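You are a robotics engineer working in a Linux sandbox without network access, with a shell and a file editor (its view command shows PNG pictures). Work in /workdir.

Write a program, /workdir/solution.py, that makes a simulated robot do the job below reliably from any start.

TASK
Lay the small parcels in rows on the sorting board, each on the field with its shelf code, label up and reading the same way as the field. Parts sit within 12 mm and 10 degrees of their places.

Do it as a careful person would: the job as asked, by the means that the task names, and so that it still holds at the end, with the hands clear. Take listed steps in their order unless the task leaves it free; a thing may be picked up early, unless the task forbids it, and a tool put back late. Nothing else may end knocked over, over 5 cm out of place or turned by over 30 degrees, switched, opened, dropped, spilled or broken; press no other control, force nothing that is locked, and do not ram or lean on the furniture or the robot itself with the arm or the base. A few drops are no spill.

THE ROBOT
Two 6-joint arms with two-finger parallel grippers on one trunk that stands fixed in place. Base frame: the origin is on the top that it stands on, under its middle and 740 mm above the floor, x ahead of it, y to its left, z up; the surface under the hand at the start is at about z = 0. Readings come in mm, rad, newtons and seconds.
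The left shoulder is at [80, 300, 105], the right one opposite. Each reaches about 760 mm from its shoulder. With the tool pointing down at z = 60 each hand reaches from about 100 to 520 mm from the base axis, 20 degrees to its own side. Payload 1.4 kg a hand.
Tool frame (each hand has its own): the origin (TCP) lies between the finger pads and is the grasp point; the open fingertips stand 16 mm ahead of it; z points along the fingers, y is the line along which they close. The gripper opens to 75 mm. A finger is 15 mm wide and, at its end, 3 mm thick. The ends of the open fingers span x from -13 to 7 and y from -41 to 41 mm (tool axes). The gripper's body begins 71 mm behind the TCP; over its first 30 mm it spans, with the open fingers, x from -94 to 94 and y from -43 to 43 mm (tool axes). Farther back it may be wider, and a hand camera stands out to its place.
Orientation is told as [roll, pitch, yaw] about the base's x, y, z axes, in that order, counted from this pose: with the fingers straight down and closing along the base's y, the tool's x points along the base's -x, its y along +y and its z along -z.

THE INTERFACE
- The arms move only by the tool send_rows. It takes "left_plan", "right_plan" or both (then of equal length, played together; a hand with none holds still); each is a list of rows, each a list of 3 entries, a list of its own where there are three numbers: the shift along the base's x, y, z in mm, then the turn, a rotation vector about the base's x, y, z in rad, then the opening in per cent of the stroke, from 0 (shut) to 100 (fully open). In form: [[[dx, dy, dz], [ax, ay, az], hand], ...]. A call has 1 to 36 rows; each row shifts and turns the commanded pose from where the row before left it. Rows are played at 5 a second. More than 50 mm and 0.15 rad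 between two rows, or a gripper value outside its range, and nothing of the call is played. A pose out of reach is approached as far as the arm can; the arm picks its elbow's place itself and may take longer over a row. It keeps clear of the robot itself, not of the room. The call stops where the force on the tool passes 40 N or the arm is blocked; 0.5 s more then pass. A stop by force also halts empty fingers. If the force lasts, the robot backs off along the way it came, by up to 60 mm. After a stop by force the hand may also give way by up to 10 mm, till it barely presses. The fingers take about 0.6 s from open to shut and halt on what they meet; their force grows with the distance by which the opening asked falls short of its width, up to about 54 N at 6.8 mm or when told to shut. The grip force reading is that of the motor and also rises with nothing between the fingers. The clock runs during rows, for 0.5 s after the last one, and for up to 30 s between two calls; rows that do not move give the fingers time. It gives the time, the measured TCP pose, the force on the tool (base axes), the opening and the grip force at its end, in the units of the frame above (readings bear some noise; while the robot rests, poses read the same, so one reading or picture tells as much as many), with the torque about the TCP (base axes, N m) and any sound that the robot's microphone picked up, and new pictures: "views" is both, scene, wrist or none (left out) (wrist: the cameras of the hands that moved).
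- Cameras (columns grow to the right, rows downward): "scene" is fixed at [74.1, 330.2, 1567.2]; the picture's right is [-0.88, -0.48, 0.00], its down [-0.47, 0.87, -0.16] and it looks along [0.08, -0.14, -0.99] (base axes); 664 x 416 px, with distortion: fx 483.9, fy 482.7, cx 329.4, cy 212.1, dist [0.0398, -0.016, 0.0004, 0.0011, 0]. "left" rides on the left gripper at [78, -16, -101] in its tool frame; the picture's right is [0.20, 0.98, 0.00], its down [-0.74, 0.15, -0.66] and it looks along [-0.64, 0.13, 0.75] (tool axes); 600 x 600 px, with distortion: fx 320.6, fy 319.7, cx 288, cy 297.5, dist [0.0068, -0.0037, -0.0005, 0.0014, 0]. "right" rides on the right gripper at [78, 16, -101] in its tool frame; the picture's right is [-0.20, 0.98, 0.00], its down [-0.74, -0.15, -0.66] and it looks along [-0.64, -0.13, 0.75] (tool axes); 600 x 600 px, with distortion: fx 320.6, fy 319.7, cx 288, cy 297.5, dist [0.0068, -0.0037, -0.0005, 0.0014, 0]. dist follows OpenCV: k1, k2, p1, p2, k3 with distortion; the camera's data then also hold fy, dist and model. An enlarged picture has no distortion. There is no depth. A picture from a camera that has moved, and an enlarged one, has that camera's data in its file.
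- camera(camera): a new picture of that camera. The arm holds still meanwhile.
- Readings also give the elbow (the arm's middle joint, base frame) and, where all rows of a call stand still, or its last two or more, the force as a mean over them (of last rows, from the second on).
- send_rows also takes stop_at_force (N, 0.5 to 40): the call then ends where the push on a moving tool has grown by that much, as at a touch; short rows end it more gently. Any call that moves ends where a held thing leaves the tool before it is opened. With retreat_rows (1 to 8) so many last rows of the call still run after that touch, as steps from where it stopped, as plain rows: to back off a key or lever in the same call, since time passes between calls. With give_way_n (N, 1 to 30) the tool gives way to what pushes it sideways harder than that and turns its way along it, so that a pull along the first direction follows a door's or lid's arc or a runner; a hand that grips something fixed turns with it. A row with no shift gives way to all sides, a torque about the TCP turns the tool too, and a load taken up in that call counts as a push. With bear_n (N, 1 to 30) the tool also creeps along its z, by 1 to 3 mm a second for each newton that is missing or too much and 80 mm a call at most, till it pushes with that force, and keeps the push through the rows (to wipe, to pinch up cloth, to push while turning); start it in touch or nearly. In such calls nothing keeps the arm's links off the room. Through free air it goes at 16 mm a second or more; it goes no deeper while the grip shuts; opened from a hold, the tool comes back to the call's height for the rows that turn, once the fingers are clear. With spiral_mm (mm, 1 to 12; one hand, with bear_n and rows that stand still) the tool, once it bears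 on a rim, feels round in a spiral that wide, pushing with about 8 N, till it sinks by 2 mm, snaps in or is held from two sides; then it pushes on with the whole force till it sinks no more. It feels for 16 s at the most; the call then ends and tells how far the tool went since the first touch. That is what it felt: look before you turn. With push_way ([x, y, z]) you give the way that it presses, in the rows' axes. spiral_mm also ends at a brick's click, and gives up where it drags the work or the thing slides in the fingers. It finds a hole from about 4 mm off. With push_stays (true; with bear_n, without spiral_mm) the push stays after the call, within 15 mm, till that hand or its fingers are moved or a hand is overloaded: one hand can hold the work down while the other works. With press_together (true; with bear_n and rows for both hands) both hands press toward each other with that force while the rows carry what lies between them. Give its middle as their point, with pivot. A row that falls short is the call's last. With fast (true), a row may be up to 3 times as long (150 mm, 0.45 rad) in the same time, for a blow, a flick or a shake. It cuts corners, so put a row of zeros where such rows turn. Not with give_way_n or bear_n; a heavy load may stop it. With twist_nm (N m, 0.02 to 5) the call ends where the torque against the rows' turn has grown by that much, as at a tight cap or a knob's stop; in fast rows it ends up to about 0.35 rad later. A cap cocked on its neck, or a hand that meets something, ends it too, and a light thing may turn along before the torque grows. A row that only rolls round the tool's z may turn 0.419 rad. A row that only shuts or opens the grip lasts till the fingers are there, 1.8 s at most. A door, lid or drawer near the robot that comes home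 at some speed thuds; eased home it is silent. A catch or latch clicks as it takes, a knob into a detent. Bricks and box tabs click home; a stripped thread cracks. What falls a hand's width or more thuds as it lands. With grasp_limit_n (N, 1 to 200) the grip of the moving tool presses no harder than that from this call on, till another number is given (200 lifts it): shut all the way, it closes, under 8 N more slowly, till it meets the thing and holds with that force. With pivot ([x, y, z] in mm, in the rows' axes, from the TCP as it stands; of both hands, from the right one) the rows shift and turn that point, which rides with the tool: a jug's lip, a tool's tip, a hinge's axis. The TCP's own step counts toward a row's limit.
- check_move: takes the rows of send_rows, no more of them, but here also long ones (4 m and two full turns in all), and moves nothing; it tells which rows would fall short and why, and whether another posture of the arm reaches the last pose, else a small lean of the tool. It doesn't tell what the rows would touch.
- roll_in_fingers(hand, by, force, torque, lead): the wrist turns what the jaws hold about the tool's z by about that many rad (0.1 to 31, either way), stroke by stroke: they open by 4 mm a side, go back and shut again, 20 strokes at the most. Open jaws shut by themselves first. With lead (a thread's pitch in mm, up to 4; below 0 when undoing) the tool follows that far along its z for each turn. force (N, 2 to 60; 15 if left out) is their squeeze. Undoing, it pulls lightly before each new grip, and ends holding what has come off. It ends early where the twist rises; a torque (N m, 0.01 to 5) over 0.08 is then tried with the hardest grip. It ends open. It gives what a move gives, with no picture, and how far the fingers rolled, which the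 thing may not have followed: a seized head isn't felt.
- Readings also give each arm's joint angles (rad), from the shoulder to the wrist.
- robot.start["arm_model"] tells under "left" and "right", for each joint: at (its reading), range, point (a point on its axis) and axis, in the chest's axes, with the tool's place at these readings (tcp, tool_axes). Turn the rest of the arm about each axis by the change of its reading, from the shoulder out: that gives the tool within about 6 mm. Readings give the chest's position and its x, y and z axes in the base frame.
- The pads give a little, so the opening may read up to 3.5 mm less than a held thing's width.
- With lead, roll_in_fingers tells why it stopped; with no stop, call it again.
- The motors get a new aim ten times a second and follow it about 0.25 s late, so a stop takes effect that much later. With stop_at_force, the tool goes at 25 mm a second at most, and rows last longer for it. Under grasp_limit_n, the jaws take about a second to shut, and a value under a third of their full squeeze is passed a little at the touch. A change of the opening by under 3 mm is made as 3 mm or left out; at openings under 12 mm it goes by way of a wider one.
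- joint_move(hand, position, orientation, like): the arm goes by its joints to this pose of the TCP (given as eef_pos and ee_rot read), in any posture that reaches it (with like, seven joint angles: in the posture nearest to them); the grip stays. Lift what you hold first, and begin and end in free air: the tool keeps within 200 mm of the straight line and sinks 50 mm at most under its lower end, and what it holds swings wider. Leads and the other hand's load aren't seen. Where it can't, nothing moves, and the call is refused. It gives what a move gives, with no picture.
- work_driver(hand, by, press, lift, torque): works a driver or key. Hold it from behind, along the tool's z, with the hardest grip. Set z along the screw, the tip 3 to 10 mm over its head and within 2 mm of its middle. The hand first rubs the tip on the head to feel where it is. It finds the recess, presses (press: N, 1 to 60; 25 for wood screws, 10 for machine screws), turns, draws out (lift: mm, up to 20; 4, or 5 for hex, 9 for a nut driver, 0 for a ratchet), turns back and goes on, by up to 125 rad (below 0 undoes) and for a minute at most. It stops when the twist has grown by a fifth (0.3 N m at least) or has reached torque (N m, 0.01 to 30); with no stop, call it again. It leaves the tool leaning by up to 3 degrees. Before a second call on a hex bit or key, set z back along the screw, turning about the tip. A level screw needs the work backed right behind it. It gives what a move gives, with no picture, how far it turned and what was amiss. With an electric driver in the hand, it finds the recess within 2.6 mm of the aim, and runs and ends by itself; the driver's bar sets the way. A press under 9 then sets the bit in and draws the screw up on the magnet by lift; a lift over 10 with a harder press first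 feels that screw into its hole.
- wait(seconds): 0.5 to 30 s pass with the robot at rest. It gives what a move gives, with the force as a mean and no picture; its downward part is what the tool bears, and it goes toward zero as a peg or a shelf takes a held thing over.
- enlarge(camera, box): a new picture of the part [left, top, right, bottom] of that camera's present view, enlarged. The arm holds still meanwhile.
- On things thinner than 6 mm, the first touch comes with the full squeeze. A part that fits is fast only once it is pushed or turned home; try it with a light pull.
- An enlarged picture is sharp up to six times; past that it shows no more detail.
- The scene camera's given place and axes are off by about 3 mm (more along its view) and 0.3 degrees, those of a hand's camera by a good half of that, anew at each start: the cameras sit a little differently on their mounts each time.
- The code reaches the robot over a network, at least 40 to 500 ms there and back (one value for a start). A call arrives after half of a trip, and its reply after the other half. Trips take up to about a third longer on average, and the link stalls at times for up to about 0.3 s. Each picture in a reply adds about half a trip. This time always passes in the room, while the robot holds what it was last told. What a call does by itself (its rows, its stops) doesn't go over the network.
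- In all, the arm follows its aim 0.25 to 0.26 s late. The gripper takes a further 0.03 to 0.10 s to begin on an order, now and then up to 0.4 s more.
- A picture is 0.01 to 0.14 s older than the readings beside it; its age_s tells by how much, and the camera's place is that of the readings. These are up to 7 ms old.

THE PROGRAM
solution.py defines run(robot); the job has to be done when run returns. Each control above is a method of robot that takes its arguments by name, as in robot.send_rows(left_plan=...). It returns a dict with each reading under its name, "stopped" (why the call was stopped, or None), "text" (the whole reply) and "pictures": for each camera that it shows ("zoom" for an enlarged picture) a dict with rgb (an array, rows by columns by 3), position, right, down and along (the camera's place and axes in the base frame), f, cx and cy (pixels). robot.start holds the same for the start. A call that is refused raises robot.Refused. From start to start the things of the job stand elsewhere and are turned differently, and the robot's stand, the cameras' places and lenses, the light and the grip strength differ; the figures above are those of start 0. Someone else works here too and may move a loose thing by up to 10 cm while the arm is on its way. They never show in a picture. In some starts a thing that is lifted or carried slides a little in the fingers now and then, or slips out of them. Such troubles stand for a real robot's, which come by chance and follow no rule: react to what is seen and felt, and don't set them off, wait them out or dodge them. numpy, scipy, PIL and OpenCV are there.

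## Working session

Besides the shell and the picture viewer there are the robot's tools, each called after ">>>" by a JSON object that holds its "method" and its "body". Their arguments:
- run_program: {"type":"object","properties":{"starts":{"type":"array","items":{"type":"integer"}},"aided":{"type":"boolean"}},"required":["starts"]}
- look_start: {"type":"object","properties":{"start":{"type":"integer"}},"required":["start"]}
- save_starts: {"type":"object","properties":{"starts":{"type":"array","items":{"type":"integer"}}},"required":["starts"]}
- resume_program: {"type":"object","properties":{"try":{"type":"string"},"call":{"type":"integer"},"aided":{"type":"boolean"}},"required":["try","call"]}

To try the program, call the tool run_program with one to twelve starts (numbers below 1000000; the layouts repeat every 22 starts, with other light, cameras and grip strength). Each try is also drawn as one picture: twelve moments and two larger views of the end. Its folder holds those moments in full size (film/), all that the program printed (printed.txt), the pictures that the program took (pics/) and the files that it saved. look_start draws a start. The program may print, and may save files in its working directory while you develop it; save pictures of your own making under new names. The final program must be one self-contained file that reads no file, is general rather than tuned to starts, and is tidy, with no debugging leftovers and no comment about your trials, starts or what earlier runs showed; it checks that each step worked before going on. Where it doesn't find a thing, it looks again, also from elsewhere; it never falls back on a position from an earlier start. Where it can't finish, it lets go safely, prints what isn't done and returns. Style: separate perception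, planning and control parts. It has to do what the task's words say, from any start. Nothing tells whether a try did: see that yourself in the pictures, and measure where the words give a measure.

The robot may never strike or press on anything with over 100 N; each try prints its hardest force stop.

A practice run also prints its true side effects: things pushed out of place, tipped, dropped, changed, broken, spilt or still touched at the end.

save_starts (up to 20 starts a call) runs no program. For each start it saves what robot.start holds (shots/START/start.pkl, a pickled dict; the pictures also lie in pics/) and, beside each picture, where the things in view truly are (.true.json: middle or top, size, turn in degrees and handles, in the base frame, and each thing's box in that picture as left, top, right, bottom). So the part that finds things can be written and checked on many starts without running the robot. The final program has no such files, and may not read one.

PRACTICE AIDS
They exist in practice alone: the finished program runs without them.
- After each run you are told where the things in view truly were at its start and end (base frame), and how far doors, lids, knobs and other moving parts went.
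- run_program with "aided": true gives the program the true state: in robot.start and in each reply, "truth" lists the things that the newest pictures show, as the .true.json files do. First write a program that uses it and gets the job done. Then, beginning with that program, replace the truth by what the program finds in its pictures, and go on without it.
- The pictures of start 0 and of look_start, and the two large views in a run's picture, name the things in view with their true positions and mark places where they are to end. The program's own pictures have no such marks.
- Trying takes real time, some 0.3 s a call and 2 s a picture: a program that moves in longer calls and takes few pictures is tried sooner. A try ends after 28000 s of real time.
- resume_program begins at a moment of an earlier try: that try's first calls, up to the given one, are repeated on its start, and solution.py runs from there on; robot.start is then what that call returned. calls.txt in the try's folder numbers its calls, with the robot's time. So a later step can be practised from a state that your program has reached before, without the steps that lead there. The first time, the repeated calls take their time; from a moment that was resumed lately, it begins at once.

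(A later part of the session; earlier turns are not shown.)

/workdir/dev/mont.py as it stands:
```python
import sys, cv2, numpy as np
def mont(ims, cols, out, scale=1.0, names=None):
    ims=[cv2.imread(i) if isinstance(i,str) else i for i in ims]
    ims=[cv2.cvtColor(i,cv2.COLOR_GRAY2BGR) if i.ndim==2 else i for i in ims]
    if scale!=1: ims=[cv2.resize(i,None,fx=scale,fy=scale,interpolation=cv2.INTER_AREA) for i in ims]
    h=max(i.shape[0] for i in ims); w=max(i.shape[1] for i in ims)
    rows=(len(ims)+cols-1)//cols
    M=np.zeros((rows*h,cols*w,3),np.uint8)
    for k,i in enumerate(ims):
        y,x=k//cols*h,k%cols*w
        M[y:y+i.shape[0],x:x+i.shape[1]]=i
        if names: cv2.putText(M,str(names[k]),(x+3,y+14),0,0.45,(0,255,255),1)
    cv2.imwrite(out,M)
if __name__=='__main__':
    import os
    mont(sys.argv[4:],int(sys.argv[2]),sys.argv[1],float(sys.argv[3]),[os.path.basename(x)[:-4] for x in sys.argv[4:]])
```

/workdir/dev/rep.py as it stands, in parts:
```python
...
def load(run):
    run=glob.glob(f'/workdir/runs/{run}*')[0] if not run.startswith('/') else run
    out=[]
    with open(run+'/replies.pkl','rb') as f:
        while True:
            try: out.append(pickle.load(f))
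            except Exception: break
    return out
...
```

```bash
cd /workdir; cat src/60_control.py src/70_job.py dev/debug.py dev/rep.py dev/load.py dev/build.sh
```

```text
# ======================================================================================
# Control
# ======================================================================================

GRIP_FORCE = 30.0
TOUCH_FORCE = 18.0


class Setback(Exception):
    """A step didn't work out, or the table isn't as it was last seen."""


class Link:
    """The robot and its latest readings."""

    def __init__(self, robot):
        self.robot, self.reply = robot, robot.start

    def send(self, plans, views=None, **options):
        """Plays rows for one hand or both; gives the reason if they were stopped."""
        length = max(map(len, plans.values()))
        plans = {side: rows + [[[0, 0, 0], [0, 0, 0], rows[-1][2]]] * (length - len(rows)) for side, rows in plans.items()}
        for first in range(0, length, 36):
            last = dict(views=views) if views and first + 36 >= length else {}
            self.reply = self.robot.send_rows(**{f"{side}_plan": rows[first:first + 36] for side, rows in plans.items()},
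                                              **options, **last)
            if self.reply["stopped"]:
                break
        return self.reply["stopped"]

    def picture(self, camera):
        return self.reply["pictures"].get(camera) or self.robot.camera(camera=camera)["pictures"][camera]

    def overhead(self, hidden):
        """A sharp view of the whole table, joined from enlarged pictures of the scene camera."""
        overview = View.of(self.robot.camera(camera="scene")["pictures"]["scene"])
        tiles = [View.of(self.robot.enlarge(camera="scene", box=box)["pictures"]["zoom"])
                 for box in tile_boxes(overview, cloth_points(overview), SURVEY_SHEET.pitch)]
        view = overhead_view(overview, tiles, SURVEY_SHEET)
        view.usable = view.without(hidden, 0)
        return view


class Arm:
    """Moves one tool to true poses. Each move starts from the measured pose, so errors don't add up."""

    def __init__(self, link, side):
        self.link, self.side, self.calibration = link, side, Calibration(side)
        self.opening = STROKE

    @property
    def read(self):
        pose = shift(*self.link.reply[f"{self.side}_eef_pos"])
        pose[:3, :3] = Rotation.from_euler("xyz", self.link.reply[f"{self.side}_ee_rot"]).as_matrix()
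        return pose @ DOWN

    @property
    def tool(self):
        return self.calibration.true(self.read)

    @property
    def joints(self):
        return joints_for(self.side, self.read)

    @property
    def width(self):
        return self.link.reply[f"{self.side}_gripper_width"]

    def rows(self, reads, stride):
        """Rows that pass through these poses of the motors and then stand still."""
        grip, rows = float(100 * self.opening / STROKE), []
        for start, goal in zip([self.read] + reads, reads):
            step = difference(start, goal)
            count = int(max(np.linalg.norm(step[:3]) / stride, np.linalg.norm(step[3:]) / 0.14)) + 1
            rows += [[(step[:3] / count).tolist(), (step[3:] / count).tolist(), grip]] * count
        return rows + [[[0, 0, 0], [0, 0, 0], grip]]

    def follow(self, poses, stride=48.0, **options):
        """Goes through true poses; gives the reason if that was stopped."""
        return self.link.send({self.side: self.rows([self.calibration.read(pose) for pose in poses], stride)}, **options)

    def swing_rows(self, joints):
        """Rows that turn all joints evenly to these angles."""
        count = int(np.abs(joints - self.joints).max() / 0.11) + 2
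        return self.rows([forward(self.side, q) for q in np.linspace(self.joints, joints, count)[1:]], 48.0)

    def grip(self, opening):
        self.opening = float(np.clip(opening, 0.0, STROKE))
        return self.link.send({self.side: self.rows([], 1.0)}, grasp_limit_n=GRIP_FORCE)


# ======================================================================================
# The job
# ======================================================================================

# Postures of the left arm, out of the other's way and the scene camera's; the right one mirrors them.
PARKS = (np.array([2.0, -0.1, 1.65, 1.4, 0.0, 0.0]), np.array([0.9, -0.5, 1.9, 1.4, 0.0, 0.0]))
MOST_STEPS, MOST_FAILURES = 70, 4


class Job:
    def __init__(self, robot):
        self.link = Link(robot)
        self.arms = {side: Arm(self.link, side) for side in SIDES}
        self.scene = self.planner = self.working = self.current = None
        self.surveyed = False

    # ---- Moving about

    def park(self, sides, posture=PARKS[0]):
        plans = {}
        for arm in (self.arms[side] for side in sides):
            joints = posture * (MIRROR[arm.side], 1, 1, 1, 1, 1)
            if np.abs(arm.joints - joints).max() > 0.15:
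                up = self.planner.climb(arm.side, arm.tool, None)[1:] if self.planner else []
                if up:
                    arm.follow(up, 25.0)
                plans[arm.side] = arm.swing_rows(joints)
        if plans and (stopped := self.link.send(plans)):
            raise Setback(f"parking was stopped: {stopped}")

    def travel(self, side, goal, load=None):
        """Takes an arm to above a tool pose and gives its camera's view from there."""
        arm = self.arms[side]
        self.park([other for other in SIDES if other != side])
        self.working = side
        route = self.planner.route(side, arm.tool, goal, load)
        if stopped := arm.follow(route, views="wrist"):
            raise Setback(f"the {side} arm was stopped on its way: {stopped}")
        return self.look(arm, load)

    def look(self, arm, load=None):
        """The hand camera's view, located on the ground where that is possible."""
        tool = arm.tool
        view = View.from_hand(self.link.picture(arm.side), arm.read, tool, arm.width)
        hidden = self.scene.others(None) + self.scene.fixtures + ([Box(tool @ load.pose, load.size)] if load else [])
        correction = self.scene.ground.locate(view, view.without(hidden, 5))
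        if correction is not None:
            arm.calibration.learn(arm.read, correction @ tool)
            view.pose = correction @ view.pose
        return view

    def descend(self, arm, goal, load=None, slack=4.0, **options):
        """Brings the tool down to a pose, feeling its way over the last part. Gives by how much it falls short."""
        poses = self.planner.climb(arm.side, goal, load)[::-1]
        last = [pose for pose in poses if pose[2, 3] < goal[2, 3] + 35]
        stopped = arm.follow([pose for pose in poses if pose[2, 3] < arm.tool[2, 3] + 5 and pose[2, 3] >= goal[2, 3] + 35], 21.0)
        if stopped:
            raise Setback(f"the {arm.side} arm was stopped on its way down: {stopped}")
        arm.follow(last, 6.0, stop_at_force=TOUCH_FORCE)
        if gap(arm.tool, goal)[0] > slack:
            arm.follow([goal], 6.0, stop_at_force=TOUCH_FORCE)
        return gap(arm.tool, goal)[0]

    # ---- Finding things

    def survey(self):
        """Looks over the whole table; where parcels are missing, also with the arms elsewhere and from the hands."""
        for posture in PARKS:
            self.park(SIDES, posture)
            hidden = TRUNK + [box for arm in self.arms.values() for box in arm_boxes(arm.side, arm.joints)]
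            view = self.link.overhead(hidden)
            if self.scene is None and (board := find_board(view)) is not None:
                self.scene = Scene(board)
                self.planner = Planner(self.scene, {side: arm.calibration for side, arm in self.arms.items()})
            if self.scene is not None:
                self.scene.survey(view)
                if len(self.scene.parcels) >= len(self.scene.board.fields):
                    break
        if self.scene is None:
            raise Setback("the board's fields can't be made out")
        self.surveyed = True

    def inspect(self, parcel, sideways):
        """Has a hand camera look at a parcel that showed no label."""
        side, tool = self.planner.viewpoint(parcel, self.working, sideways)
        if side is None:
            raise Setback("a parcel can't be looked at")
        view = self.travel(side, tool)
        found = self.scene.examine(view, parcel)
        if found is None:
            raise Setback("a parcel isn't where it was seen")
        if found.label is None and sideways:
            self.scene.find_face(view, found)
        self.scene.assign()
        return found

    # ---- Moving parcels

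    def approach(self, parcel, aim, move):
        """Hovers over the grasp until a close look confirms the move. Gives that move, or None if it is off."""
        for _ in range(3):
            arm, tool = self.arms[move.side], parcel.box.pose @ move.grasp
            arm.opening = min(parcel.box.size[0] + 2 * PICK_PLAY + 4, STROKE)
            found = self.scene.examine(self.travel(move.side, tool), parcel)
            if found is None:
                raise Setback("a parcel isn't where it was seen")
            self.scene.assign()
            if found is not parcel or self.scene.is_placed(parcel):
                return None
            move = self.planner.move_for(parcel, aim, 2, move.side)
            if move is None:
                raise Setback("a parcel can't be moved")
            distance, angle = gap(tool, parcel.box.pose @ move.grasp)
            if move.side == arm.side and distance < 45 and angle < 0.45:
                return move
        return None

    def pick(self, parcel, move):
        """Takes hold of a parcel. Gives its box in the tool's frame."""
        arm, box = self.arms[move.side], parcel.box
        arm.opening = min(box.size[0] + 2 * PICK_PLAY, STROKE)
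        if self.descend(arm, box.pose @ move.grasp) > 8:
            raise Setback("the fingers can't get down beside a parcel")
        arm.grip(0.0)
        if abs(arm.width - box.size[0]) > 10:
            raise Setback("the fingers didn't close on the parcel")
        pose = inverse(arm.tool) @ box.pose
        across = np.sign(pose[1, 0]) * np.array([0.0, 1.0, 0.0])
        pose = moved(pose, np.r_[0.0, -pose[1, 3], 0.0, np.cross(pose[:3, 0], across)])
        self.scene.parcels.remove(parcel)
        return Box(pose, np.r_[arm.width + 1.5, box.size[1:]])

    def put(self, parcel, move, load):
        """Carries the held parcel to the move's goal and lets go of it there."""
        arm = self.arms[move.side]
        view = self.travel(move.side, move.goal @ inverse(load.pose), load)
        if arm.width < load.size[0] - 10:
            raise Setback("a parcel has slipped from the fingers")
        if parcel.label is not None:
            parcel.box = Box(arm.tool @ load.pose, load.size)
            fit = parcel.find_label(view, view.usable, IN_HAND)
            if fit.agreement > 0.68:
                load.pose = inverse(arm.tool) @ fit.pose
        tool = self.planner.reachable(move.side, move.goal @ inverse(load.pose))
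        sunk = Box(move.goal, load.size).corners()[:, 2].min() - Box(tool @ load.pose, load.size).corners()[:, 2].min()
        if self.descend(arm, shift(z=sunk - 1) @ tool, load) > 10:
            raise Setback("a parcel can't be set down")
        parcel.box = Box(arm.tool @ load.pose, load.size)
        arm.grip(load.size[0] + 2 * PLACE_PLAY + (3 if move.purpose == "tip" else 0))
        self.scene.parcels.append(parcel)
        if move.purpose == "tip":
            arm.follow([retreat_from(move.goal) @ arm.tool], 8.0)
            spot = move.goal @ inverse(tipped(load, np.eye(4)))
            parcel.box = Box(spot @ shift(z=load.size[0]), load.size[::-1].copy())
            parcel.faced = False
            self.current = self.inspect(parcel, False)
        else:
            arm.follow(self.planner.climb(move.side, arm.tool, None)[1:], 21.0, views="wrist")
            if self.scene.examine(self.look(arm), parcel) is None:
                raise Setback("a parcel isn't where it was set down")

    def let_go(self):
        """Leaves both hands open and empty."""
        for arm in self.arms.values():
            if arm.opening == 0.0:
                arm.grip(arm.width + 2 * PLACE_PLAY if arm.width > 15 else STROKE)

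    def step(self):
        """Does the next thing that is to be done; False if there is none."""
        pending = [parcel for parcel in self.scene.parcels if not self.scene.is_placed(parcel) and parcel.failures < MOST_FAILURES]
        unread = [parcel for parcel in pending if parcel.label is None]
        pending = unread or [parcel for parcel in pending if parcel.code is not None]
        choice = (self.planner.next_move([parcel for parcel in pending if parcel is self.current], self.working)
                  or self.planner.next_move(pending, self.working) or self.planner.clearing_move(pending, self.working))
        if choice is None:
            return False
        parcel, aim, move = choice
        self.current, self.surveyed = parcel, False
        if parcel.label is None and not parcel.faced:
            self.inspect(parcel, True)
        elif (move := self.approach(parcel, aim, move)) is not None:
            self.put(parcel, move, self.pick(parcel, move))
        return True

    def work(self):
        self.survey()
        for _ in range(MOST_STEPS):
            try:
                if not self.step():
                    if self.surveyed:
                        return
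                    self.survey()
            except Setback as setback:
                print(f"Looking again: {setback}.")
                if self.current is not None:
                    self.current.failures += 1
                self.let_go()
                self.survey()

    def report(self):
        done = {parcel.code for parcel in self.scene.parcels if self.scene.is_placed(parcel, 11.0, 0.16)}
        missing = [code for code in self.scene.board.fields if code not in done]
        print(f"Not done: {', '.join(missing)}." if missing else "Every parcel lies on its field.")


def run(robot):
    job = Job(robot)
    job.work()
    job.report()


# ---------------- development logging (not part of the final program) ----------------
import pickle as _pickle, time as _time, traceback as _traceback
_T0 = _time.time()
_out = open("trace.txt", "w")
_state = dict(call=0, reply=None, truth={})
_SIZES = dict(zip([f"{a}-{b}" for a in (8, 11) for b in range(1, 7)], [(52,108,50),(50,104,42),(46,88,54),(54,100,36),(48,110,46),(52,92,40),(48,98,33),(54,106,45),(46,102,38),(50,86,48),(52,96,31),(47,94,43)]))
def _log(*a):
    print(f"[{_state['call']}]", *a, file=_out, flush=True)
def _p(pose):
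    return f"({pose[0,3]:.1f},{pose[1,3]:.1f},{pose[2,3]:.1f} y{np.degrees(yaw_of(pose)):.1f} t{np.degrees(min(tilt_of(pose),tilt_of(pose@DOWN))):.1f})"
def _d(a, b):
    d = difference(a, b)
    return f"{d[:3].round(1)} {np.degrees(d[3:]).round(1)}"
def _true_near(pose):
    ts = list(_state["truth"].items())
    if not ts: return ""
    k, t = min(ts, key=lambda kt: np.linalg.norm(np.array(kt[1]["centre"][:2]) - pose[:2, 3]))
    return f"true {k} {t['centre']} y{t['yaw']} t{t['tilt']}"
class _Recorder:
    def __init__(self, robot):
        self._robot, self.start, self.Refused = robot, robot.start, robot.Refused
        self._file = open("replies.pkl", "wb")
        self._keep("start", {}, robot.start)
    def _keep(self, name, kw, reply):
        slim = dict(reply)
        slim["pictures"] = {c: {k: (cv2.imencode(".png", v)[1].tobytes() if k == "rgb" else v) for k, v in p.items()} for c, p in (reply.get("pictures") or {}).items()}
        _pickle.dump((name, kw, slim), self._file); self._file.flush()
        for t in reply.get("truth") or []:
            if "parcel" in t["name"]:
                k = min(_SIZES, key=lambda k: np.abs(np.array(_SIZES[k]) - t["size"]).sum())
                _state["truth"][k] = t
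        _state["reply"] = reply
    def __getattr__(self, name):
        def call(**kw):
            _state["call"] += 1
            reply = getattr(self._robot, name)(**kw)
            self._keep(name, kw, reply)
            if name == "send_rows":
                sides = [s for s in SIDES if f"{s}_plan" in kw]
                _log("   rows", sides[0][0], len(kw[sides[0] + "_plan"]), f"t={reply['time_s']}", "F", reply[sides[0] + "_wrist_force"], "w", reply[sides[0] + "_gripper_width"], reply[sides[0] + "_grip_force"], reply["stopped"] or "", {k: v for k, v in reply.items() if "sound" in k or "heard" in k} or "")
            return reply
        return call
def _wrap(cls, name, after=None, before=None):
    old = getattr(cls, name)
    def new(self, *a, **k):
        if before: before(self, *a, **k)
        r = old(self, *a, **k)
        if after: after(r, self, *a, **k)
        return r
    setattr(cls, name, new)
_wrap(Pattern, "fit", lambda r, s, v, u, pose, spread, sc: (s.pitch > 1 or v.eye[2] < 600) and _log("     fit", "ground" if s.pitch > 1 else "label", f"ag {r.agreement:.2f} area {r.area / (100 if s.pitch > 1 else s.area):.2f}", _d(pose, r.pose)))
_wrap(Ground, "locate", lambda r, s, *a: r is None and _log("   NOT LOCATED"))
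_wrap(Calibration, "learn", None, lambda s, read, true: _log("   located", s.side[0], _p(true), "miss", _d(s.true(read), true)))
_wrap(Arm, "follow", lambda r, s, poses, *a, **k: poses and _log("   ->", _p(poses[-1]), "err", _d(poses[-1], s.tool)))
_wrap(Scene, "survey", lambda r, s, v: [_log("survey", len(s.parcels))] + [_log("   ", p.code, _p(p.box.pose), p.box.size.round(1), "" if p.eye is None else "guess", _true_near(p.box.pose)) for p in s.parcels])
_wrap(Scene, "examine", lambda r, s, v, p: _log("  examine", p.code, "->", r and (_p(r.box.pose), r.box.size.round(1).tolist(), r.label is not None and sorted([(round(x), k) for k, x in r.readings[-1].items()])[::-1][:2]), _true_near(p.box.pose)))
_wrap(Outline, "fit", lambda r, s, g, *a: s.view.eye[2] < 600 and _log("     outline", _d(g.pose, r[0].pose), r[0].size.round(1), f"support {r[1]:.2f}"))
_old_share = print_share
def print_share(*a):
    r = _old_share(*a); _log("  print share", r); return r
_wrap(Job, "approach", None, lambda s, p, aim, m: _log("MOVE", p.code, aim, m.side, m.purpose, "from", _p(p.box.pose), "to", _p(m.goal), "grasp", _p(m.grasp), f"cost {m.cost:.1f}", f"real {_time.time() - _T0:.0f}"))
_wrap(Job, "pick", lambda r, s, p, m: _log("  held", _p(r.pose), r.size.round(1), m.purpose, "to", _p(m.goal)))
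_old_init = Setback.__init__
def _init(self, *a):
    _old_init(self, *a); _log("SETBACK", *a)
Setback.__init__ = _init
_run = run
def run(robot):
    try:
        _run(_Recorder(robot))
    except BaseException:
        _log(_traceback.format_exc()); raise
    _log("END real %.0f" % (_time.time() - _T0))
import pickle, cv2, numpy as np, glob, sys
def load(run):
    run=glob.glob(f'/workdir/runs/{run}*')[0] if not run.startswith('/') else run
    out=[]
    with open(run+'/replies.pkl','rb') as f:
        while True:
            try: out.append(pickle.load(f))
            except Exception: break
    return out
def full(reply):
    r=dict(reply); r['pictures']={c:{k:(cv2.imdecode(np.frombuffer(v,np.uint8),1) if k=='rgb' else v) for k,v in p.items()} for c,p in reply['pictures'].items()}
    return r
def pic(log,n):
    p=full(log[n][2])['pictures']; return next(iter(p.values()))['rgb'][...,::-1].copy()
class Done(BaseException): pass
class Fake:
    class Refused(Exception): pass
    def __init__(s,log,stop=None): s.log,s.n,s.start,s.stop=log,0,full(log[0][2]),stop or len(log)-1
    def __getattr__(s,name):
        def call(**k):
            s.n+=1
            if s.n>s.stop or s.log[s.n][0]!=name: raise Done((s.n,name))
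            return full(s.log[s.n][2])
        return call
if __name__=='__main__':
    sys.path.insert(0,'/workdir/dev'); from mont import mont
    log=load(sys.argv[1]); ns=[int(a) for a in sys.argv[4:]]
    mont([pic(log,n) for n in ns],int(sys.argv[2]),'/workdir/tmp/a.png',float(sys.argv[3]),ns)
import glob, pickle, sys, time
src=''.join(open(f).read() for f in sorted(glob.glob('/workdir/src/*.py')))
open('/workdir/tmp/_all.py','w').write(src)
sys.path.insert(0,'/workdir/tmp'); sys.path.insert(0,'/workdir/dev')
from _all import *
from mont import mont
LOGS={0:'/workdir/runs/005_start0/log.pkl',**{s:f'/workdir/runs/007_start{s}/log.pkl' for s in (2,5,10,15)}}
def survey(st):
    log=pickle.load(open(LOGS[st],'rb'))
    ov=[View.of(r['pictures']['scene']) for t,r in log if t=='scene'][0]
    tiles=[View.of(r['pictures']['zoom']) for t,r in log if t=='zoom']
    import json
    tr=[t for t in json.load(open(f'/workdir/shots/{st}/pics/000_scene.true.json'))['things'] if 'parcel' in t['name']]
    return log,ov,overhead_view(ov,tiles,SURVEY_SHEET),tr
#!/bin/bash
cd /workdir
if [ "$1" = final ]; then cat src/*.py > solution.py; else cat src/*.py dev/debug.py > solution.py; fi
python3 -c "import ast;ast.parse(open('solution.py').read())" && wc -l solution.py
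```

```bash
cd /workdir; ls runs; awk -F'[][]' '($2>=9 && $2<=72)' runs/008*/trace.txt | grep -v "fit ground" | cut -c1-190 | head -190
```

```text
002_start1
003_start0
004_start0
005_start0
006_start0
007_start10
007_start15
007_start2
007_start5
008_start0
[12] survey 12
[12]     11-5 (218.8,606.5,42.0 y-143.7 t0.0) [51.8 96.5 42. ] guess true 11-5 [216.0, 611.0, 16.0] y-144.0 t0
[12]     11-3 (358.9,-363.2,42.0 y128.7 t0.0) [ 44.3 104.1  42. ] guess true 11-3 [356.0, -363.0, 19.0] y129.0 t0
[12]     8-5 (399.1,485.8,42.0 y-87.0 t0.0) [ 46.9 115.   42. ] guess true 8-5 [395.0, 488.0, 23.0] y-87.0 t0
[12]     8-6 (438.6,-232.0,42.0 y88.2 t0.0) [52.2 92.6 42. ] guess true 8-6 [436.0, -230.0, 20.0] y88.0 t0
[12]     8-3 (432.5,588.4,42.0 y99.8 t0.0) [44.8 87.6 42. ] guess true 8-3 [426.0, 589.0, 27.0] y100.0 t0
[12]     11-4 (121.7,-110.7,42.0 y-69.1 t0.0) [49.6 84.7 42. ] guess true 11-4 [118.0, -107.0, 24.0] y-69.0 t0
[12]     8-1 (422.9,396.9,42.0 y-62.0 t0.0) [ 52.6 112.7  42. ] guess true 8-1 [418.0, 399.0, 25.0] y-62.0 t0
[12]     8-2 (219.9,-369.7,42.0 y6.9 t0.0) [ 49.7 107.1  42. ] guess true 8-2 [217.0, -368.0, 21.0] y7.0 t0
[12]     11-1 (176.3,491.8,42.0 y-82.1 t0.0) [46.7 98.8 42. ] guess true 11-1 [174.0, 495.0, 17.0] y-82.0 t0
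[12]     11-6 (205.4,-237.6,42.0 y-116.0 t0.0) [46.7 95.8 42. ] guess true 11-6 [202.0, -235.0, 22.0] y-116.0 t0
[12]     None (263.9,384.0,47.3 y100.8 t0.0) [ 49.1 110.1  47.3]  true 11-2 [261.0, 386.0, 27.0] y0.0 t90
[12]     None (354.6,-152.9,50.1 y77.6 t0.0) [ 35.8 100.9  50.1]  true 8-4 [352.0, -149.0, 27.0] y-180.0 t90
[13]    rows l 18 t=18.0 F [1.4, 1.6, 1.4] w 74.9 0.0  
[13]    -> (278.9,305.4,115.0 y0.0 t0.0) err [-0.3  0.4  1.3] [-0.3  0.1  0.6]
[13]    located l (286.1,299.8,116.2 y25.2 t2.6) miss [ 7.5 -6.  -0.1] [-2.   1.1  1.9]
[13]      outline [-0.   2.2  1.6] [0.  0.  0.2] [ 51.8 110.3  48.9] support 0.77
[13]   examine None -> ('(263.9,386.2,48.9 y101.0 t0.0)', [51.8, 110.3, 48.9], False) true 11-2 [261.0, 386.0, 27.0] y0.0 t90
[13]   print share 0.12546775258639664
[13] MOVE None tip left tip from (263.9,386.2,48.9 y-79.0 t0.0) to (275.0,5.1,48.3 y-90.0 t60.2) grasp (0.0,0.0,-13.0 y0.0 t0.0) cost 4.5 real 29
[14]    rows l 17 t=23.2 F [-1.1, -1.9, -0.7] w 74.9 0.0  
[14]    -> (263.9,386.2,114.0 y0.0 t0.0) err [-1.3 -1.8 -1.1] [-0.4  0.1 -0.1]
[14]    located l (261.2,384.0,114.1 y-105.4 t1.1) miss [-1.4 -0.4  1.2] [-0.4 -0.8 -0.3]
[14]      outline [ 2.9 -1.8  0.1] [0.  0.  0.4] [ 49.4 112.6  49. ] support 0.93
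[14]   examine None -> ('(266.8,384.5,49.0 y-78.6 t0.0)', [49.4, 112.6, 49.0], False) true 11-2 [261.0, 386.0, 27.0] y0.0 t90
[15]    rows l 4 t=25.6 F [0.7, 0.4, 0.5] w 69.1 0.0  
[15]    -> (266.8,384.5,76.0 y0.0 t0.0) err [2.  1.4 2.4] [ 0.2 -0.7 -0.1]
[16]    rows l 9 t=28.1 F [0.6, 0.4, 1.3] w 69.1 0.1  
[16]    -> (266.8,384.5,36.0 y0.0 t0.0) err [ 0.6 -0.8 -0.4] [ 0.2  0.1 -0. ]
[17]    rows l 1 t=29.9 F [0.1, 0.2, 1.3] w 44.6 26.2  
[17]   held (0.2,0.0,-14.9 y-90.0 t0.2) [ 46.1 112.6  49. ] tip to (275.0,5.7,47.3 y-90.0 t60.2)
[18]    rows l 16 t=33.8 F [0.5, -0.5, 0.3] w 44.6 26.2  
[18]    -> (275.1,-7.2,121.1 y179.6 t60.2) err [ 1.5  1.7 -2.3] [ 0.8 -0.4  0.3]
[18]    NOT LOCATED
[19]    rows l 5 t=35.9 F [0.0, -0.3, 0.4] w 44.6 26.4  
[19]    -> (275.1,-7.2,78.9 y179.6 t60.2) err [-0.2 -0.9 -0.3] [ 0.   0.2 -0.1]
[20]    rows l 9 t=38.3 F [0.6, 0.0, 2.0] w 44.6 26.6  
[20]    -> (275.1,-7.2,38.9 y179.6 t60.2) err [-1.  -1.6  5. ] [-0.7  0.3 -0.3]
[21]    rows l 2 t=39.3 F [0.1, 0.2, 3.6] w 44.6 26.3  
[21]    -> (275.1,-7.2,38.9 y179.6 t60.2) err [-0.9 -1.7  4.6] [-1.1  0.3 -0.5]
[22]    rows l 1 t=40.3 F [0.9, 0.2, 2.7] w 57.6 0.1  
[23]    rows l 8 t=42.5 F [0.4, -1.3, 0.7] w 57.2 0.1  
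[23]    -> (275.0,41.0,42.1 y179.5 t60.9) err [ 1.8 -2.1 -0.9] [-0.8 -1.1 -0.2]
[24]    rows l 35 t=50.3 F [-0.6, 2.7, -0.9] w 57.6 0.0  
[24]    -> (275.0,-0.8,115.0 y0.0 t0.0) err [-3.2  6.1 -5.5] [-1.4 -0.5  1.6]
[24]    located l (276.2,11.1,106.1 y-87.8 t1.1) miss [ 4.4  5.8 -3.4] [0.5 1.1 0.1]
[24]   examine None -> ('(276.7,13.4,50.5 y94.3 t0.0)', [53.5, 107.9, 47.5], [(43, '11-2'), (35, '11-1')]) true 11-2 [271.0, 15.0, 28.0] y94.0 t0
[25]    rows l 2 t=52.7 F [-1.0, 2.4, -1.2] w 57.6 0.2  
[25]    -> (276.2,11.1,114.5 y-87.5 t1.1) err [ 0.  -0.6 -0.3] [-0.  -0.  -0.1]
[26]    rows l 36 t=60.5 F [2.4, 1.2, -0.2] w 57.6 0.0  
[27]    rows l 23 t=65.7 F [-0.5, 1.0, 1.2] w 57.6 0.1  
[28]    rows r 36 t=73.5 F [-3.4, -0.8, -2.1] w 74.9 0.1  
[29]    rows r 9 t=75.9 F [-0.1, -1.0, 1.1] w 74.9 0.1  
[29]    -> (337.5,-231.0,115.0 y0.0 t0.0) err [-0.4 -0.1  3.1] [ 0.4 -0.3 -0.6]
[29]    located r (340.3,-237.3,118.2 y-21.8 t4.4) miss [ 3.2 -6.2  0.1] [-2.4  4.1 -2.1]
[29]      outline [ 1.2  2.3 -0.2] [0.  0.  0.4] [ 34.8 100.8  49.9] support 0.70
[29]   examine None -> ('(355.8,-150.6,49.9 y78.0 t0.0)', [34.8, 100.8, 49.9], False) true 8-4 [352.0, -149.0, 27.0] y-180.0 t90
[29]   print share 0.0
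[29] MOVE None tip right tip from (355.8,-150.6,49.9 y78.0 t0.0) to (380.0,95.3,41.5 y90.0 t60.2) grasp (0.0,0.0,-13.0 y0.0 t0.0) cost 6.1 real 98
[30]    rows r 16 t=80.8 F [-1.0, -0.9, -1.2] w 59.0 0.1  
[30]    -> (355.8,-150.6,114.0 y0.0 t0.0) err [-1.4 -1.7 -0.9] [0.1 0.3 0.7]
[30]    located r (354.5,-154.2,113.4 y144.1 t0.2) miss [ 0.1 -1.9  0.3] [-0.2 -0.3  0.2]
[30]      outline [ 0.7 -0.9  0.2] [ 0.  0. -0.] [ 36.8 101.1  50.1] support 0.80
[30]   examine None -> ('(356.5,-151.5,50.1 y78.0 t0.0)', [36.8, 101.1, 50.1], False) true 8-4 [352.0, -149.0, 27.0] y-180.0 t90
[31]    rows r 4 t=83.2 F [0.7, 0.4, 1.5] w 56.2 0.1  
[31]    -> (356.5,-151.5,77.1 y0.0 t0.0) err [2.1 2.  2.8] [ 0.1 -0.6 -0.1]
[32]    rows r 9 t=85.7 F [0.1, -0.5, 1.2] w 56.2 0.1  
[32]    -> (356.5,-151.5,37.1 y0.0 t0.0) err [ 0.6  1.5 -1.5] [ 0.1  0.2 -0.2]
[33]    rows r 1 t=87.5 F [-0.3, 1.0, 0.6] w 35.6 27.2  
[33]   held (-0.5,0.0,-16.3 y90.0 t0.3) [ 37.1 101.1  50.1] tip to (380.0,95.7,42.4 y90.0 t60.2)
[34]    rows r 16 t=91.3 F [1.0, -0.2, 1.2] w 35.6 26.1  
[34]    -> (379.5,109.9,121.1 y-179.5 t60.2) err [ 2.4 -2.3 -0.6] [-0.8 -0.3 -0.5]
[34]    located r (379.4,101.9,120.6 y-177.2 t58.9) miss [-2.5 -5.6  0.1] [-0.5  1.3  1. ]
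[35]    rows r 5 t=93.3 F [0.6, -0.1, -0.3] w 35.6 26.4  
[35]    -> (379.5,109.9,73.3 y-179.5 t60.2) err [-2.   0.6 -0.7] [0.2 0.3 0.1]
[36]    rows r 9 t=95.7 F [0.7, -0.3, 1.8] w 35.6 26.5  
[36]    -> (379.5,109.9,33.3 y-179.5 t60.2) err [0.6 2.1 5.9] [ 0.9 -0.2  0.6]
[37]    rows r 3 t=96.9 F [1.0, 0.1, 2.3] w 35.6 26.8  
[37]    -> (379.5,109.9,33.3 y-179.5 t60.2) err [0.4 2.1 5.5] [ 0.8 -0.1  0.5]
[38]    rows r 1 t=97.7 F [1.0, 0.9, 2.1] w 49.3 0.1  
[39]    rows r 8 t=99.9 F [1.9, 2.8, -0.2] w 49.3 0.0  
[39]    -> (379.4,61.7,35.6 y-178.8 t60.8) err [1.2 4.3 0.4] [ 0.4 -0.8 -0.4]
[40]    rows r 7 t=102.0 F [0.1, 0.3, -1.1] w 49.7 0.0  
[40]    -> (380.6,66.1,141.3 y179.4 t61.2) err [ -2.3  -6.1 -12.6] [-1.7  1.9 -0.2]
[41]    rows r 36 t=109.8 F [-0.9, -2.0, 1.6] w 49.7 0.0  
[42]    rows l 36 t=117.7 F [-2.9, 0.5, -2.3] w 57.6 0.1  
[43]    rows l 15 t=121.3 F [-1.5, 2.3, -1.6] w 57.6 0.0  
[43]    -> (380.0,104.9,115.0 y0.0 t0.0) err [-0.1 -0.4  0.3] [0.1 0.3 0.7]
[43]    located l (379.0,105.0,116.9 y34.5 t0.4) miss [-0.9  0.5  1.6] [-0.4 -0.6  0. ]
[43]      outline [-2.2  7.1  0.2] [ 0.   0.  -2.9] [52.5 96.2 37.1] support 0.61
[43]   examine None -> ('(377.8,112.1,40.1 y87.1 t0.0)', [52.5, 96.2, 37.1], False) true 8-4 [375.0, 111.0, 23.0] y85.0 t0
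[44]    rows l 11 t=126.8 F [2.3, -2.0, -0.3] w 57.6 0.0  
[44]    -> (381.9,192.0,115.0 y0.0 t0.0) err [ 1.8 -1.5  0.2] [-0.1 -0.  -1.1]
[44]    located l (383.6,188.5,115.4 y88.8 t0.3) miss [-0.1 -1.9  0.1] [ 0.  -0.2 -0.2]
[44]      outline [-2.6  8.5  2.4] [ 0.   0.  -3.4] [59.1 93.5 39.6] support 0.62
[44]   examine None -> ('(375.2,120.5,42.6 y83.7 t0.0)', [59.1, 93.5, 39.6], False) true 8-4 [375.0, 111.0, 23.0] y85.0 t0
[44]   print share 0.010258997645475951
[44] MOVE None clear left clear from (375.2,120.5,42.6 y-96.3 t0.0) to (240.0,-140.0,39.6 y-90.0 t0.0) grasp (0.0,0.0,-13.0 y90.0 t10.0) cost 6.4 real 159
[45]    rows l 16 t=133.1 F [0.6, 1.1, 0.1] w 74.5 0.1  
[45]    -> (375.2,120.5,115.0 y-6.3 t10.0) err [-1.7  2.2  0.7] [0.  0.2 0.6]
[45]    located l (371.2,125.5,115.7 y-5.8 t10.3) miss [-2.2  2.8  0. ] [-0.1 -0.6  0. ]
[45]      outline [-3.9 -6.1 -0.5] [0.  0.  1.9] [55.9 93.2 39. ] support 0.61
[45]   examine None -> ('(371.3,114.4,42.0 y-94.4 t0.0)', [55.9, 93.2, 39.0], False) true 8-4 [375.0, 111.0, 23.0] y85.0 t0
[46]    rows l 5 t=135.3 F [1.0, 0.2, 1.9] w 74.5 0.0  
[46]    -> (371.3,114.4,69.0 y-4.4 t10.0) err [ 1.3 -1.1  2.3] [-0.2 -0.2  0.1]
[47]    rows l 9 t=137.8 F [0.1, -0.2, 0.7] w 74.5 0.0  
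[47]    -> (371.3,114.4,29.0 y-4.4 t10.0) err [ 0.5 -0.9 -0. ] [-0.1 -0.   0.2]
[48]    rows l 1 t=139.6 F [-0.8, 2.0, 1.3] w 53.6 26.5  
[48]   held (-1.9,0.0,-13.9 y-90.0 t9.9) [55.1 93.2 39. ] clear to (240.0,-140.0,39.0 y-90.0 t0.0)
[49]    rows l 12 t=142.6 F [0.8, -2.4, 0.8] w 53.6 26.1  
[49]    -> (240.5,-140.0,106.0 y-35.9 t12.0) err [-1.3  1.5 -2. ] [ 0.5  0.4 -0.4]
[49]    located l (238.5,-135.4,100.3 y-29.8 t11.8) miss [-0.7  3.2 -3.6] [ 0.2 -0.4 -0.2]
[50]    rows l 4 t=144.3 F [0.1, 1.5, -0.2] w 53.6 26.4  
[50]    -> (240.5,-140.0,64.0 y-0.0 t9.9) err [ 0.1 -0.8  2.8] [-0.6 -0.3  0.2]
[51]    rows l 9 t=146.8 F [2.4, -6.4, 2.8] w 53.6 26.0  
[51]    -> (240.5,-140.0,24.0 y-0.0 t9.9) err [-0.4  0.1 -0.9] [0.6 0.2 0.2]
[52]    rows l 1 t=147.8 F [0.0, -3.1, 1.1] w 64.4 0.1  
[53]    rows l 7 t=149.8 F [0.4, -0.5, -1.1] w 64.4 0.2  
[53]    -> (240.1,-139.8,118.5 y-43.9 t12.9) err [ 0.2 -0.6 -4.7] [ 0.1 -0.1 -0.1]
[53]    located l (240.1,-140.6,113.3 y-41.1 t13.1) miss [-0.2 -0.2 -0.4] [ 0.1 -0.3  0.1]
[53]      outline [ 3.9 -1.3  2.3] [-0.6 -0.2 -0.2] [53.6 95.8 39.5] support 0.83
[53]   examine None -> ('(243.5,-141.4,39.5 y-90.0 t0.0)', [53.6, 95.8, 39.5], False) true 8-4 [241.0, -139.0, 18.0] y90.0 t0
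[54]    rows l 2 t=152.9 F [-2.3, 2.7, -0.7] w 64.4 0.1  
[54]    -> (240.1,-140.6,118.3 y-41.1 t13.1) err [0.4 0.6 5.1] [-0.6 -0.3  0. ]
[55]    rows l 36 t=160.7 F [0.8, -2.8, -3.3] w 64.4 0.1  
[66] survey 12
[66]     11-5 (218.8,606.5,42.0 y-143.7 t0.0) [51.8 96.5 42. ] guess true 11-5 [216.0, 611.0, 16.0] y-144.0 t0
[66]     11-3 (358.9,-363.2,42.0 y128.7 t0.0) [ 44.3 104.1  42. ] guess true 11-3 [356.0, -363.0, 19.0] y129.0 t0
[66]     8-5 (399.1,485.8,42.0 y-87.0 t0.0) [ 46.9 115.   42. ] guess true 8-5 [395.0, 488.0, 23.0] y-87.0 t0
[66]     8-6 (438.6,-232.0,42.0 y88.2 t0.0) [52.2 92.6 42. ] guess true 8-6 [436.0, -230.0, 20.0] y88.0 t0
[66]     8-3 (432.5,588.4,42.0 y99.8 t0.0) [44.8 87.6 42. ] guess true 8-3 [426.0, 589.0, 27.0] y100.0 t0
[66]     11-4 (121.7,-110.7,42.0 y-69.1 t0.0) [49.6 84.7 42. ] guess true 11-4 [118.0, -107.0, 24.0] y-69.0 t0
[66]     8-1 (422.9,396.9,42.0 y-62.1 t0.0) [ 52.6 112.7  42. ] guess true 8-1 [418.0, 399.0, 25.0] y-62.0 t0
[66]     8-2 (219.9,-369.7,42.0 y6.9 t0.0) [ 49.7 107.1  42. ] guess true 8-2 [217.0, -368.0, 21.0] y7.0 t0
[66]     11-1 (176.3,491.8,42.0 y-82.1 t0.0) [46.7 98.8 42. ] guess true 11-1 [174.0, 495.0, 17.0] y-82.0 t0
[66]     11-6 (205.4,-237.6,42.0 y-116.0 t0.0) [46.7 95.8 42. ] guess true 11-6 [202.0, -235.0, 22.0] y-116.0 t0
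[66]     11-2 (274.7,12.9,50.5 y94.1 t0.0) [ 53.5 107.9  47.5] guess true 11-2 [271.0, 15.0, 28.0] y94.0 t0
[66]     8-4 (244.0,-138.5,42.0 y91.3 t0.0) [ 57.2 102.8  42. ] guess true 8-4 [241.0, -139.0, 18.0] y90.0 t0
[66] MOVE 11-5 place left place from (218.8,606.5,42.0 y-143.7 t0.0) to (379.9,234.1,45.0 y90.0 t0.0) grasp (0.0,0.0,-13.0 y0.0 t0.0) cost 4.1 real 209
[67]    rows l 10 t=167.4 F [-0.8, -2.7, -1.6] w 74.5 0.0  
[67]    -> (218.8,606.5,114.0 y0.0 t0.0) err [-2.6 -1.8  1.2] [ 0.2 -0.4 -0.4]
[67]    located l (214.0,604.2,115.6 y-138.7 t0.6) miss [-2.2 -0.5  0.4] [-0.3 -0.3 -0. ]
[67]      fit label ag 0.97 area 1.00 [ 1.8  0.9 -8.5] [-0.3 -0.9 -0.2]
[67]   examine 11-5 -> ('(220.3,607.7,32.4 y-143.9 t0.0)', [52.2, 97.1, 32.4], [(31, '11-5'), (27, '11-6')]) true 11-5 [216.0, 611.0, 16.0] y-144.0 t0
[68]    rows l 5 t=169.5 F [-0.3, 0.7, 1.5] w 74.5 0.0  
[68]    -> (220.3,607.7,65.0 y0.0 t0.0) err [1.4 2.5 2.3] [ 0.3 -0.3  0.2]
[69]    rows l 9 t=172.0 F [-0.8, -0.3, 2.7] w 74.5 0.2  
[69]    -> (220.3,607.7,25.0 y0.0 t0.0) err [3.9 4.1 3.4] [ 1.3 -0.8  0.2]
[70]    rows l 3 t=173.2 F [0.2, -0.1, 1.5] w 74.5 0.3  
[70]    -> (220.3,607.7,25.0 y0.0 t0.0) err [-1.  -2.2 -3.8] [-0.8  0.6  0.2]
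[71]    rows l 1 t=176.8 F [1.7, 3.4, 0.1] w 0.0 41.6  
[71] SETBACK the fingers didn't close on the parcel
[72]    rows l 1 t=178.1 F [1.5, 1.1, 0.0] w 74.5 0.1  
```

```bash
cd /workdir; python3 dev/rep.py 008 4 0.75 24 29 43 45 && echo ok; awk -F'[][]' '($2>=262 && $2<=276)' runs/008*/trace.txt | grep -v "fit ground" | cut -c1-190 | head -60
```

```text
ok
[262]    rows l 36 t=674.9 F [-4.1, -2.9, -4.3] w 61.6 0.0  
[263]    rows l 25 t=680.5 F [-0.3, 1.8, 1.2] w 61.6 0.0  
[264]    rows r 35 t=688.1 F [-0.2, -0.9, 0.5] w 68.4 0.1  
[264]    -> (358.9,-363.2,118.0 y38.7 t10.0) err [-1. -1.  2.] [-0.2 -0.  -0.6]
[264]    located r (358.4,-365.0,120.2 y41.4 t10.3) miss [ 0.4 -0.8  0.3] [ 0.7 -0.  -0.3]
[264]      fit label ag 0.97 area 1.00 [ 0.1 -1.7 -2.9] [-0.2 -0.2 -0.4]
[264]   examine 11-3 -> ('(359.2,-364.8,38.8 y128.3 t0.0)', [44.4, 104.3, 38.8], [(33, '11-3'), (28, '11-1')]) true 11-3 [356.0, -363.0, 19.0] y129.0 t0
[265]    rows r 5 t=690.1 F [0.3, -0.4, 1.1] w 64.4 0.0  
[265]    -> (359.2,-364.8,65.8 y38.3 t10.0) err [ 1.5 -0.2  0.5] [0.2 0.  0.4]
[266]    rows r 9 t=692.6 F [-0.3, -1.0, 1.6] w 64.4 0.0  
[266]    -> (359.2,-364.8,25.8 y38.3 t10.0) err [-0.1  0.3 -0. ] [ 0.2 -0.1  0.4]
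[267]    rows r 1 t=694.2 F [0.1, -1.1, 0.6] w 45.7 25.6  
[267]   held (-2.5,0.0,-15.1 y90.0 t10.0) [ 47.2 104.3  38.8] place to (379.9,92.0,41.8 y90.0 t0.0)
[268]    rows r 22 t=699.2 F [-6.1, -9.8, -5.0] w 45.4 25.8  
[268]    -> (380.0,92.0,109.7 y37.2 t14.6) err [ 2.1  4.4 -0.5] [ 0.9 -0.2  0.3]
[268]    located r (372.5,88.9,101.4 y35.9 t15.1) miss [-9.6 -7.5 -7.8] [-1.  -0.4  0.5]
[268]      fit label ag 0.88 area 0.84 [-2.2 -1.   0.4] [-0.5 -0.1 -0.4]
[269]    rows r 4 t=700.5 F [-0.2, 1.0, -2.7] w 45.4 25.9  
[269]    -> (382.2,93.0,64.8 y21.2 t11.4) err [12.6 20.6 35.6] [ 7.2 -6.4  0.3]
[270]    rows r 16 t=704.6 F [7.8, 10.3, 0.0] w 45.4 25.6  
[270]    -> (382.2,93.0,24.8 y6.3 t9.9) err [-12.6 -18.1  -1.7] [-3.9  2.9 -0.2]
[271]    rows r 5 t=706.4 F [-4.0, -6.3, -2.0] w 45.4 25.8  
[271]    -> (382.2,93.0,24.8 y6.3 t9.9) err [-2.6 -3.7  3.4] [-0.7  0.4 -0.1]
[272]    rows r 1 t=707.4 F [6.6, 8.4, 0.8] w 56.5 0.2  
[273]    rows r 6 t=708.1 F [-2.7, -3.2, -1.3] w 56.5 0.0  
[273]    -> (381.3,93.2,122.9 y48.3 t16.5) err [ 17.9  18.2 -85. ] [-1.6  1.5 -0.2]
[273]    NOT LOCATED
[273]      fit label ag 0.16 area 0.74 [ 2.4  5.4 -0.5] [ 2.4  0.  -0.7]
[273]      fit label ag 0.94 area 0.95 [10.4 -7.1 -7.1] [-0.3 -0.1  8.1]
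[273]   examine 11-3 -> ('(388.5,106.9,36.8 y98.0 t0.0)', [47.2, 104.3, 33.8], [(33, '11-3'), (28, '11-1')]) true 11-3 [383.0, 108.0, 24.0] y98.0 t0
[273] MOVE 8-2 place right place from (219.9,-369.7,42.0 y6.9 t0.0) to (239.7,20.9,45.0 y90.0 t0.0) grasp (0.0,0.0,-13.0 y0.0 t0.0) cost 4.6 real 873
[274]    rows r 26 t=711.9 F [1.1, 0.8, -1.0] w 73.4 0.0  
[274]    -> (219.9,-369.7,117.0 y0.0 t0.0) err [163.9 464.   -9. ] [ -5.5 -17.   82. ]
[274]    NOT LOCATED
[274]      fit label ag 0.00 area 0.00 [0. 0. 0.] [0. 0. 0.]
[274]      fit label ag 0.00 area 0.00 [0. 0. 0.] [0. 0. 0.]
[274]   examine 8-2 -> None true 8-2 [217.0, -368.0, 21.0] y7.0 t0
[274] SETBACK a parcel isn't where it was seen
[275]    rows r 3 t=713.6 F [0.0, 0.3, -1.1] w 73.4 0.1  
[275]    -> (383.7,94.3,123.8 y53.1 t18.2) err [-1.5 -1.2 -0.9] [-0.5  0.4 -0.1]
[276]    rows r 36 t=721.4 F [0.2, -4.9, 3.0] w 73.4 0.0  
```

View /workdir/tmp/a.png

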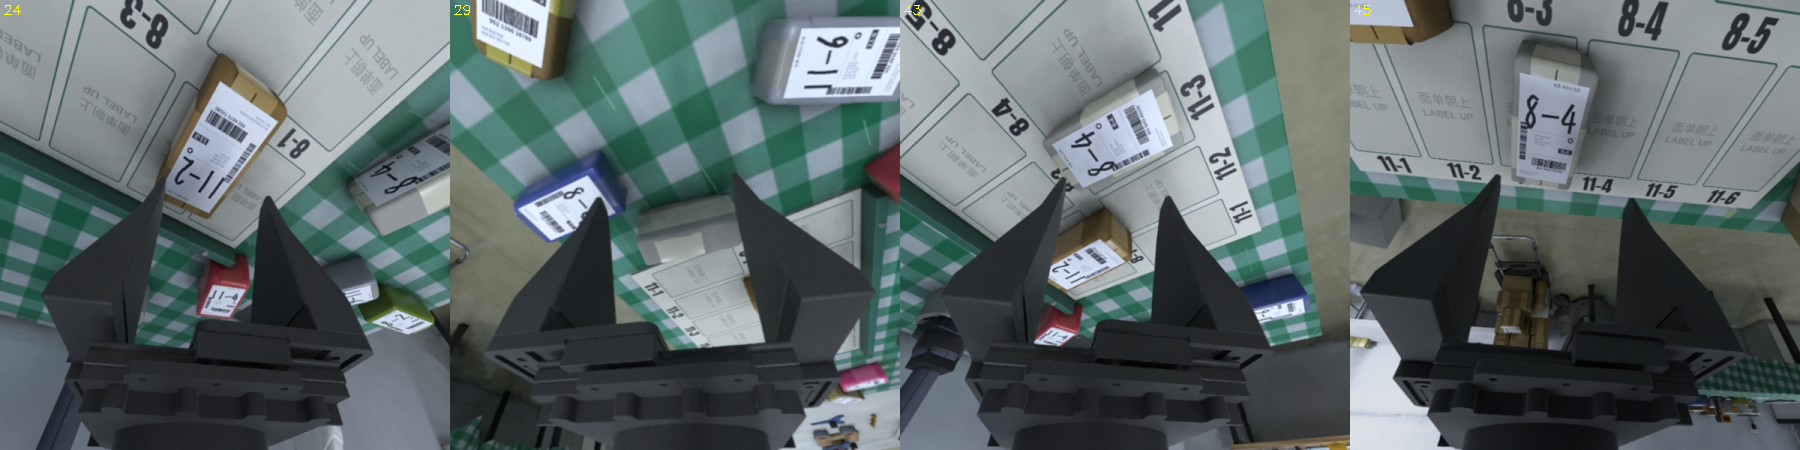

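```bash
cd /workdir; cat > tmp/q1.py <<'E'
import sys; sys.path.insert(0,'/workdir/dev')
from load import *
from rep import *
log=load('008')
for n in (264,268,269,270,271,272,273,274,275):
    name,kw,r=log[n]
    print(n,name,np.round(r['right_joint angles'],2), r['right_eef_pos'], [ (k,v) for k,v in r.items() if 'reach' in k or 'short' in k])
print(log[269][2]['text'])
print(log[101][2]['text'])
E
python3 tmp/q1.py
```

```text
264 send_rows [-0.19  0.05  0.    1.76  1.13  1.43 -0.88] [357.3, -368.3, 122.3] []
268 send_rows [0.9  0.92 0.   0.5  1.4  1.7  0.86] [367.9, 111.3, 121.7] []
269 send_rows [0.9  1.04 0.   0.28 1.4  1.69 0.86] [388.7, 134.9, 122.8] [('right hand out of reach, approached as far as the arm can', 'row 1 (row 1: joint 4 at its end (1 is at the shoulder); short by 5.0 mm and 0.0 rad)')]
270 send_rows [0.89 1.06 0.   0.55 1.4  1.68 0.86] [364.7, 99.0, 39.5] []
271 send_rows [0.89 1.08 0.   0.48 1.37 1.68 0.86] [374.7, 113.4, 46.5] []
272 send_rows [0.89 1.09 0.   0.46 1.37 1.68 0.86] [376.4, 117.3, 47.3] []
273 send_rows [0.89 1.17 0.   0.27 1.38 1.68 0.86] [393.8, 134.9, 58.9] [('right hand out of reach, approached as far as the arm can', 'row 1 (row 1: joint 4 at its end (1 is at the shoulder); short by 6.0 mm and 0.0 rad)')]
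274 send_rows [0.89 1.04 0.   0.24 1.51 1.68 0.86] [378.5, 115.7, 128.7] [('right hand out of reach, approached as far as the arm can', 'row 4 (row 4: joint 4 at its end (1 is at the shoulder); short by 17.0 mm and 0.017 rad)')]
275 send_rows [0.89 1.02 0.   0.22 1.52 1.68 0.86] [376.6, 113.8, 143.7] []
time_s: 700.5
left_eef_pos: [-41.5, 517.9, 191.6]
left_ee_rot: [0.01, -0.194, 1.986]
left_wrist_force: [-0.6, 0.8, 0.2]
left_torque: [-0.02, 0.03, -0.04]
left_gripper_width: 61.6
left_grip_force: 0.0
left_joint angles: [-1.998, -0.096, 0.0, 1.634, 1.41, 1.58, -0.012]
left_elbow: [61.9, 295.0, 368.2]
right_eef_pos: [388.7, 134.9, 122.8]
right_ee_rot: [0.262, -0.356, -0.035]
right_wrist_force: [-0.2, 1.0, -2.7]
right_torque: [0.78, -0.61, -0.05]
right_gripper_width: 45.4
right_grip_force: 25.9
right_joint angles: [0.899, 1.045, 0.0, 0.276, 1.395, 1.688, 0.86]
right_elbow: [214.8, -106.1, 237.0]
right hand out of reach, approached as far as the arm can: row 1 (row 1: joint 4 at its end (1 is at the shoulder); short by 5.0 mm and 0.0 rad)
right joints allow a turn about the tool's z of: [1.047, 0.0]
chest position: [-0.2, 0.1, 105.0]
chest axes: [[1.0, 0.0, 0.0], [0.0, 1.0, 0.0], [0.0, 0.0, 1.0]]
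time_s: 238.3
left_eef_pos: [271.8, 110.9, 98.9]
left_ee_rot: [0.017, -0.031, 0.068]
left_wrist_force: [-0.1, -0.4, 1.3]
left_torque: [0.06, -0.01, 0.03]
left_gripper_width: 16.9
left_grip_force: 0.0
left_joint angles: [0.648, 0.161, 0.0, 1.751, 1.218, 1.604, 0.716]
left_elbow: [109.9, 262.0, 366.0]
right_eef_pos: [-38.5, -521.0, 192.6]
right_ee_rot: [-0.005, -0.204, -1.986]
right_wrist_force: [0.8, 0.4, -0.8]
right_torque: [-0.02, -0.04, 0.01]
right_gripper_width: 49.7
right_grip_force: 0.1
right_joint angles: [-1.986, -0.099, 0.0, 1.632, 1.405, 1.576, -0.002]
right_elbow: [62.8, -294.1, 368.0]
left joints allow a turn about the tool's z of: [2.967, -1.222]
chest position: [-0.2, 0.1, 105.0]
chest axes: [[1.0, 0.0, 0.0], [0.0, 1.0, 0.0], [0.0, 0.0, 1.0]]
stopped in row 4 (left hand): the held thing left the tool; the commanded pose is now the measured one
```

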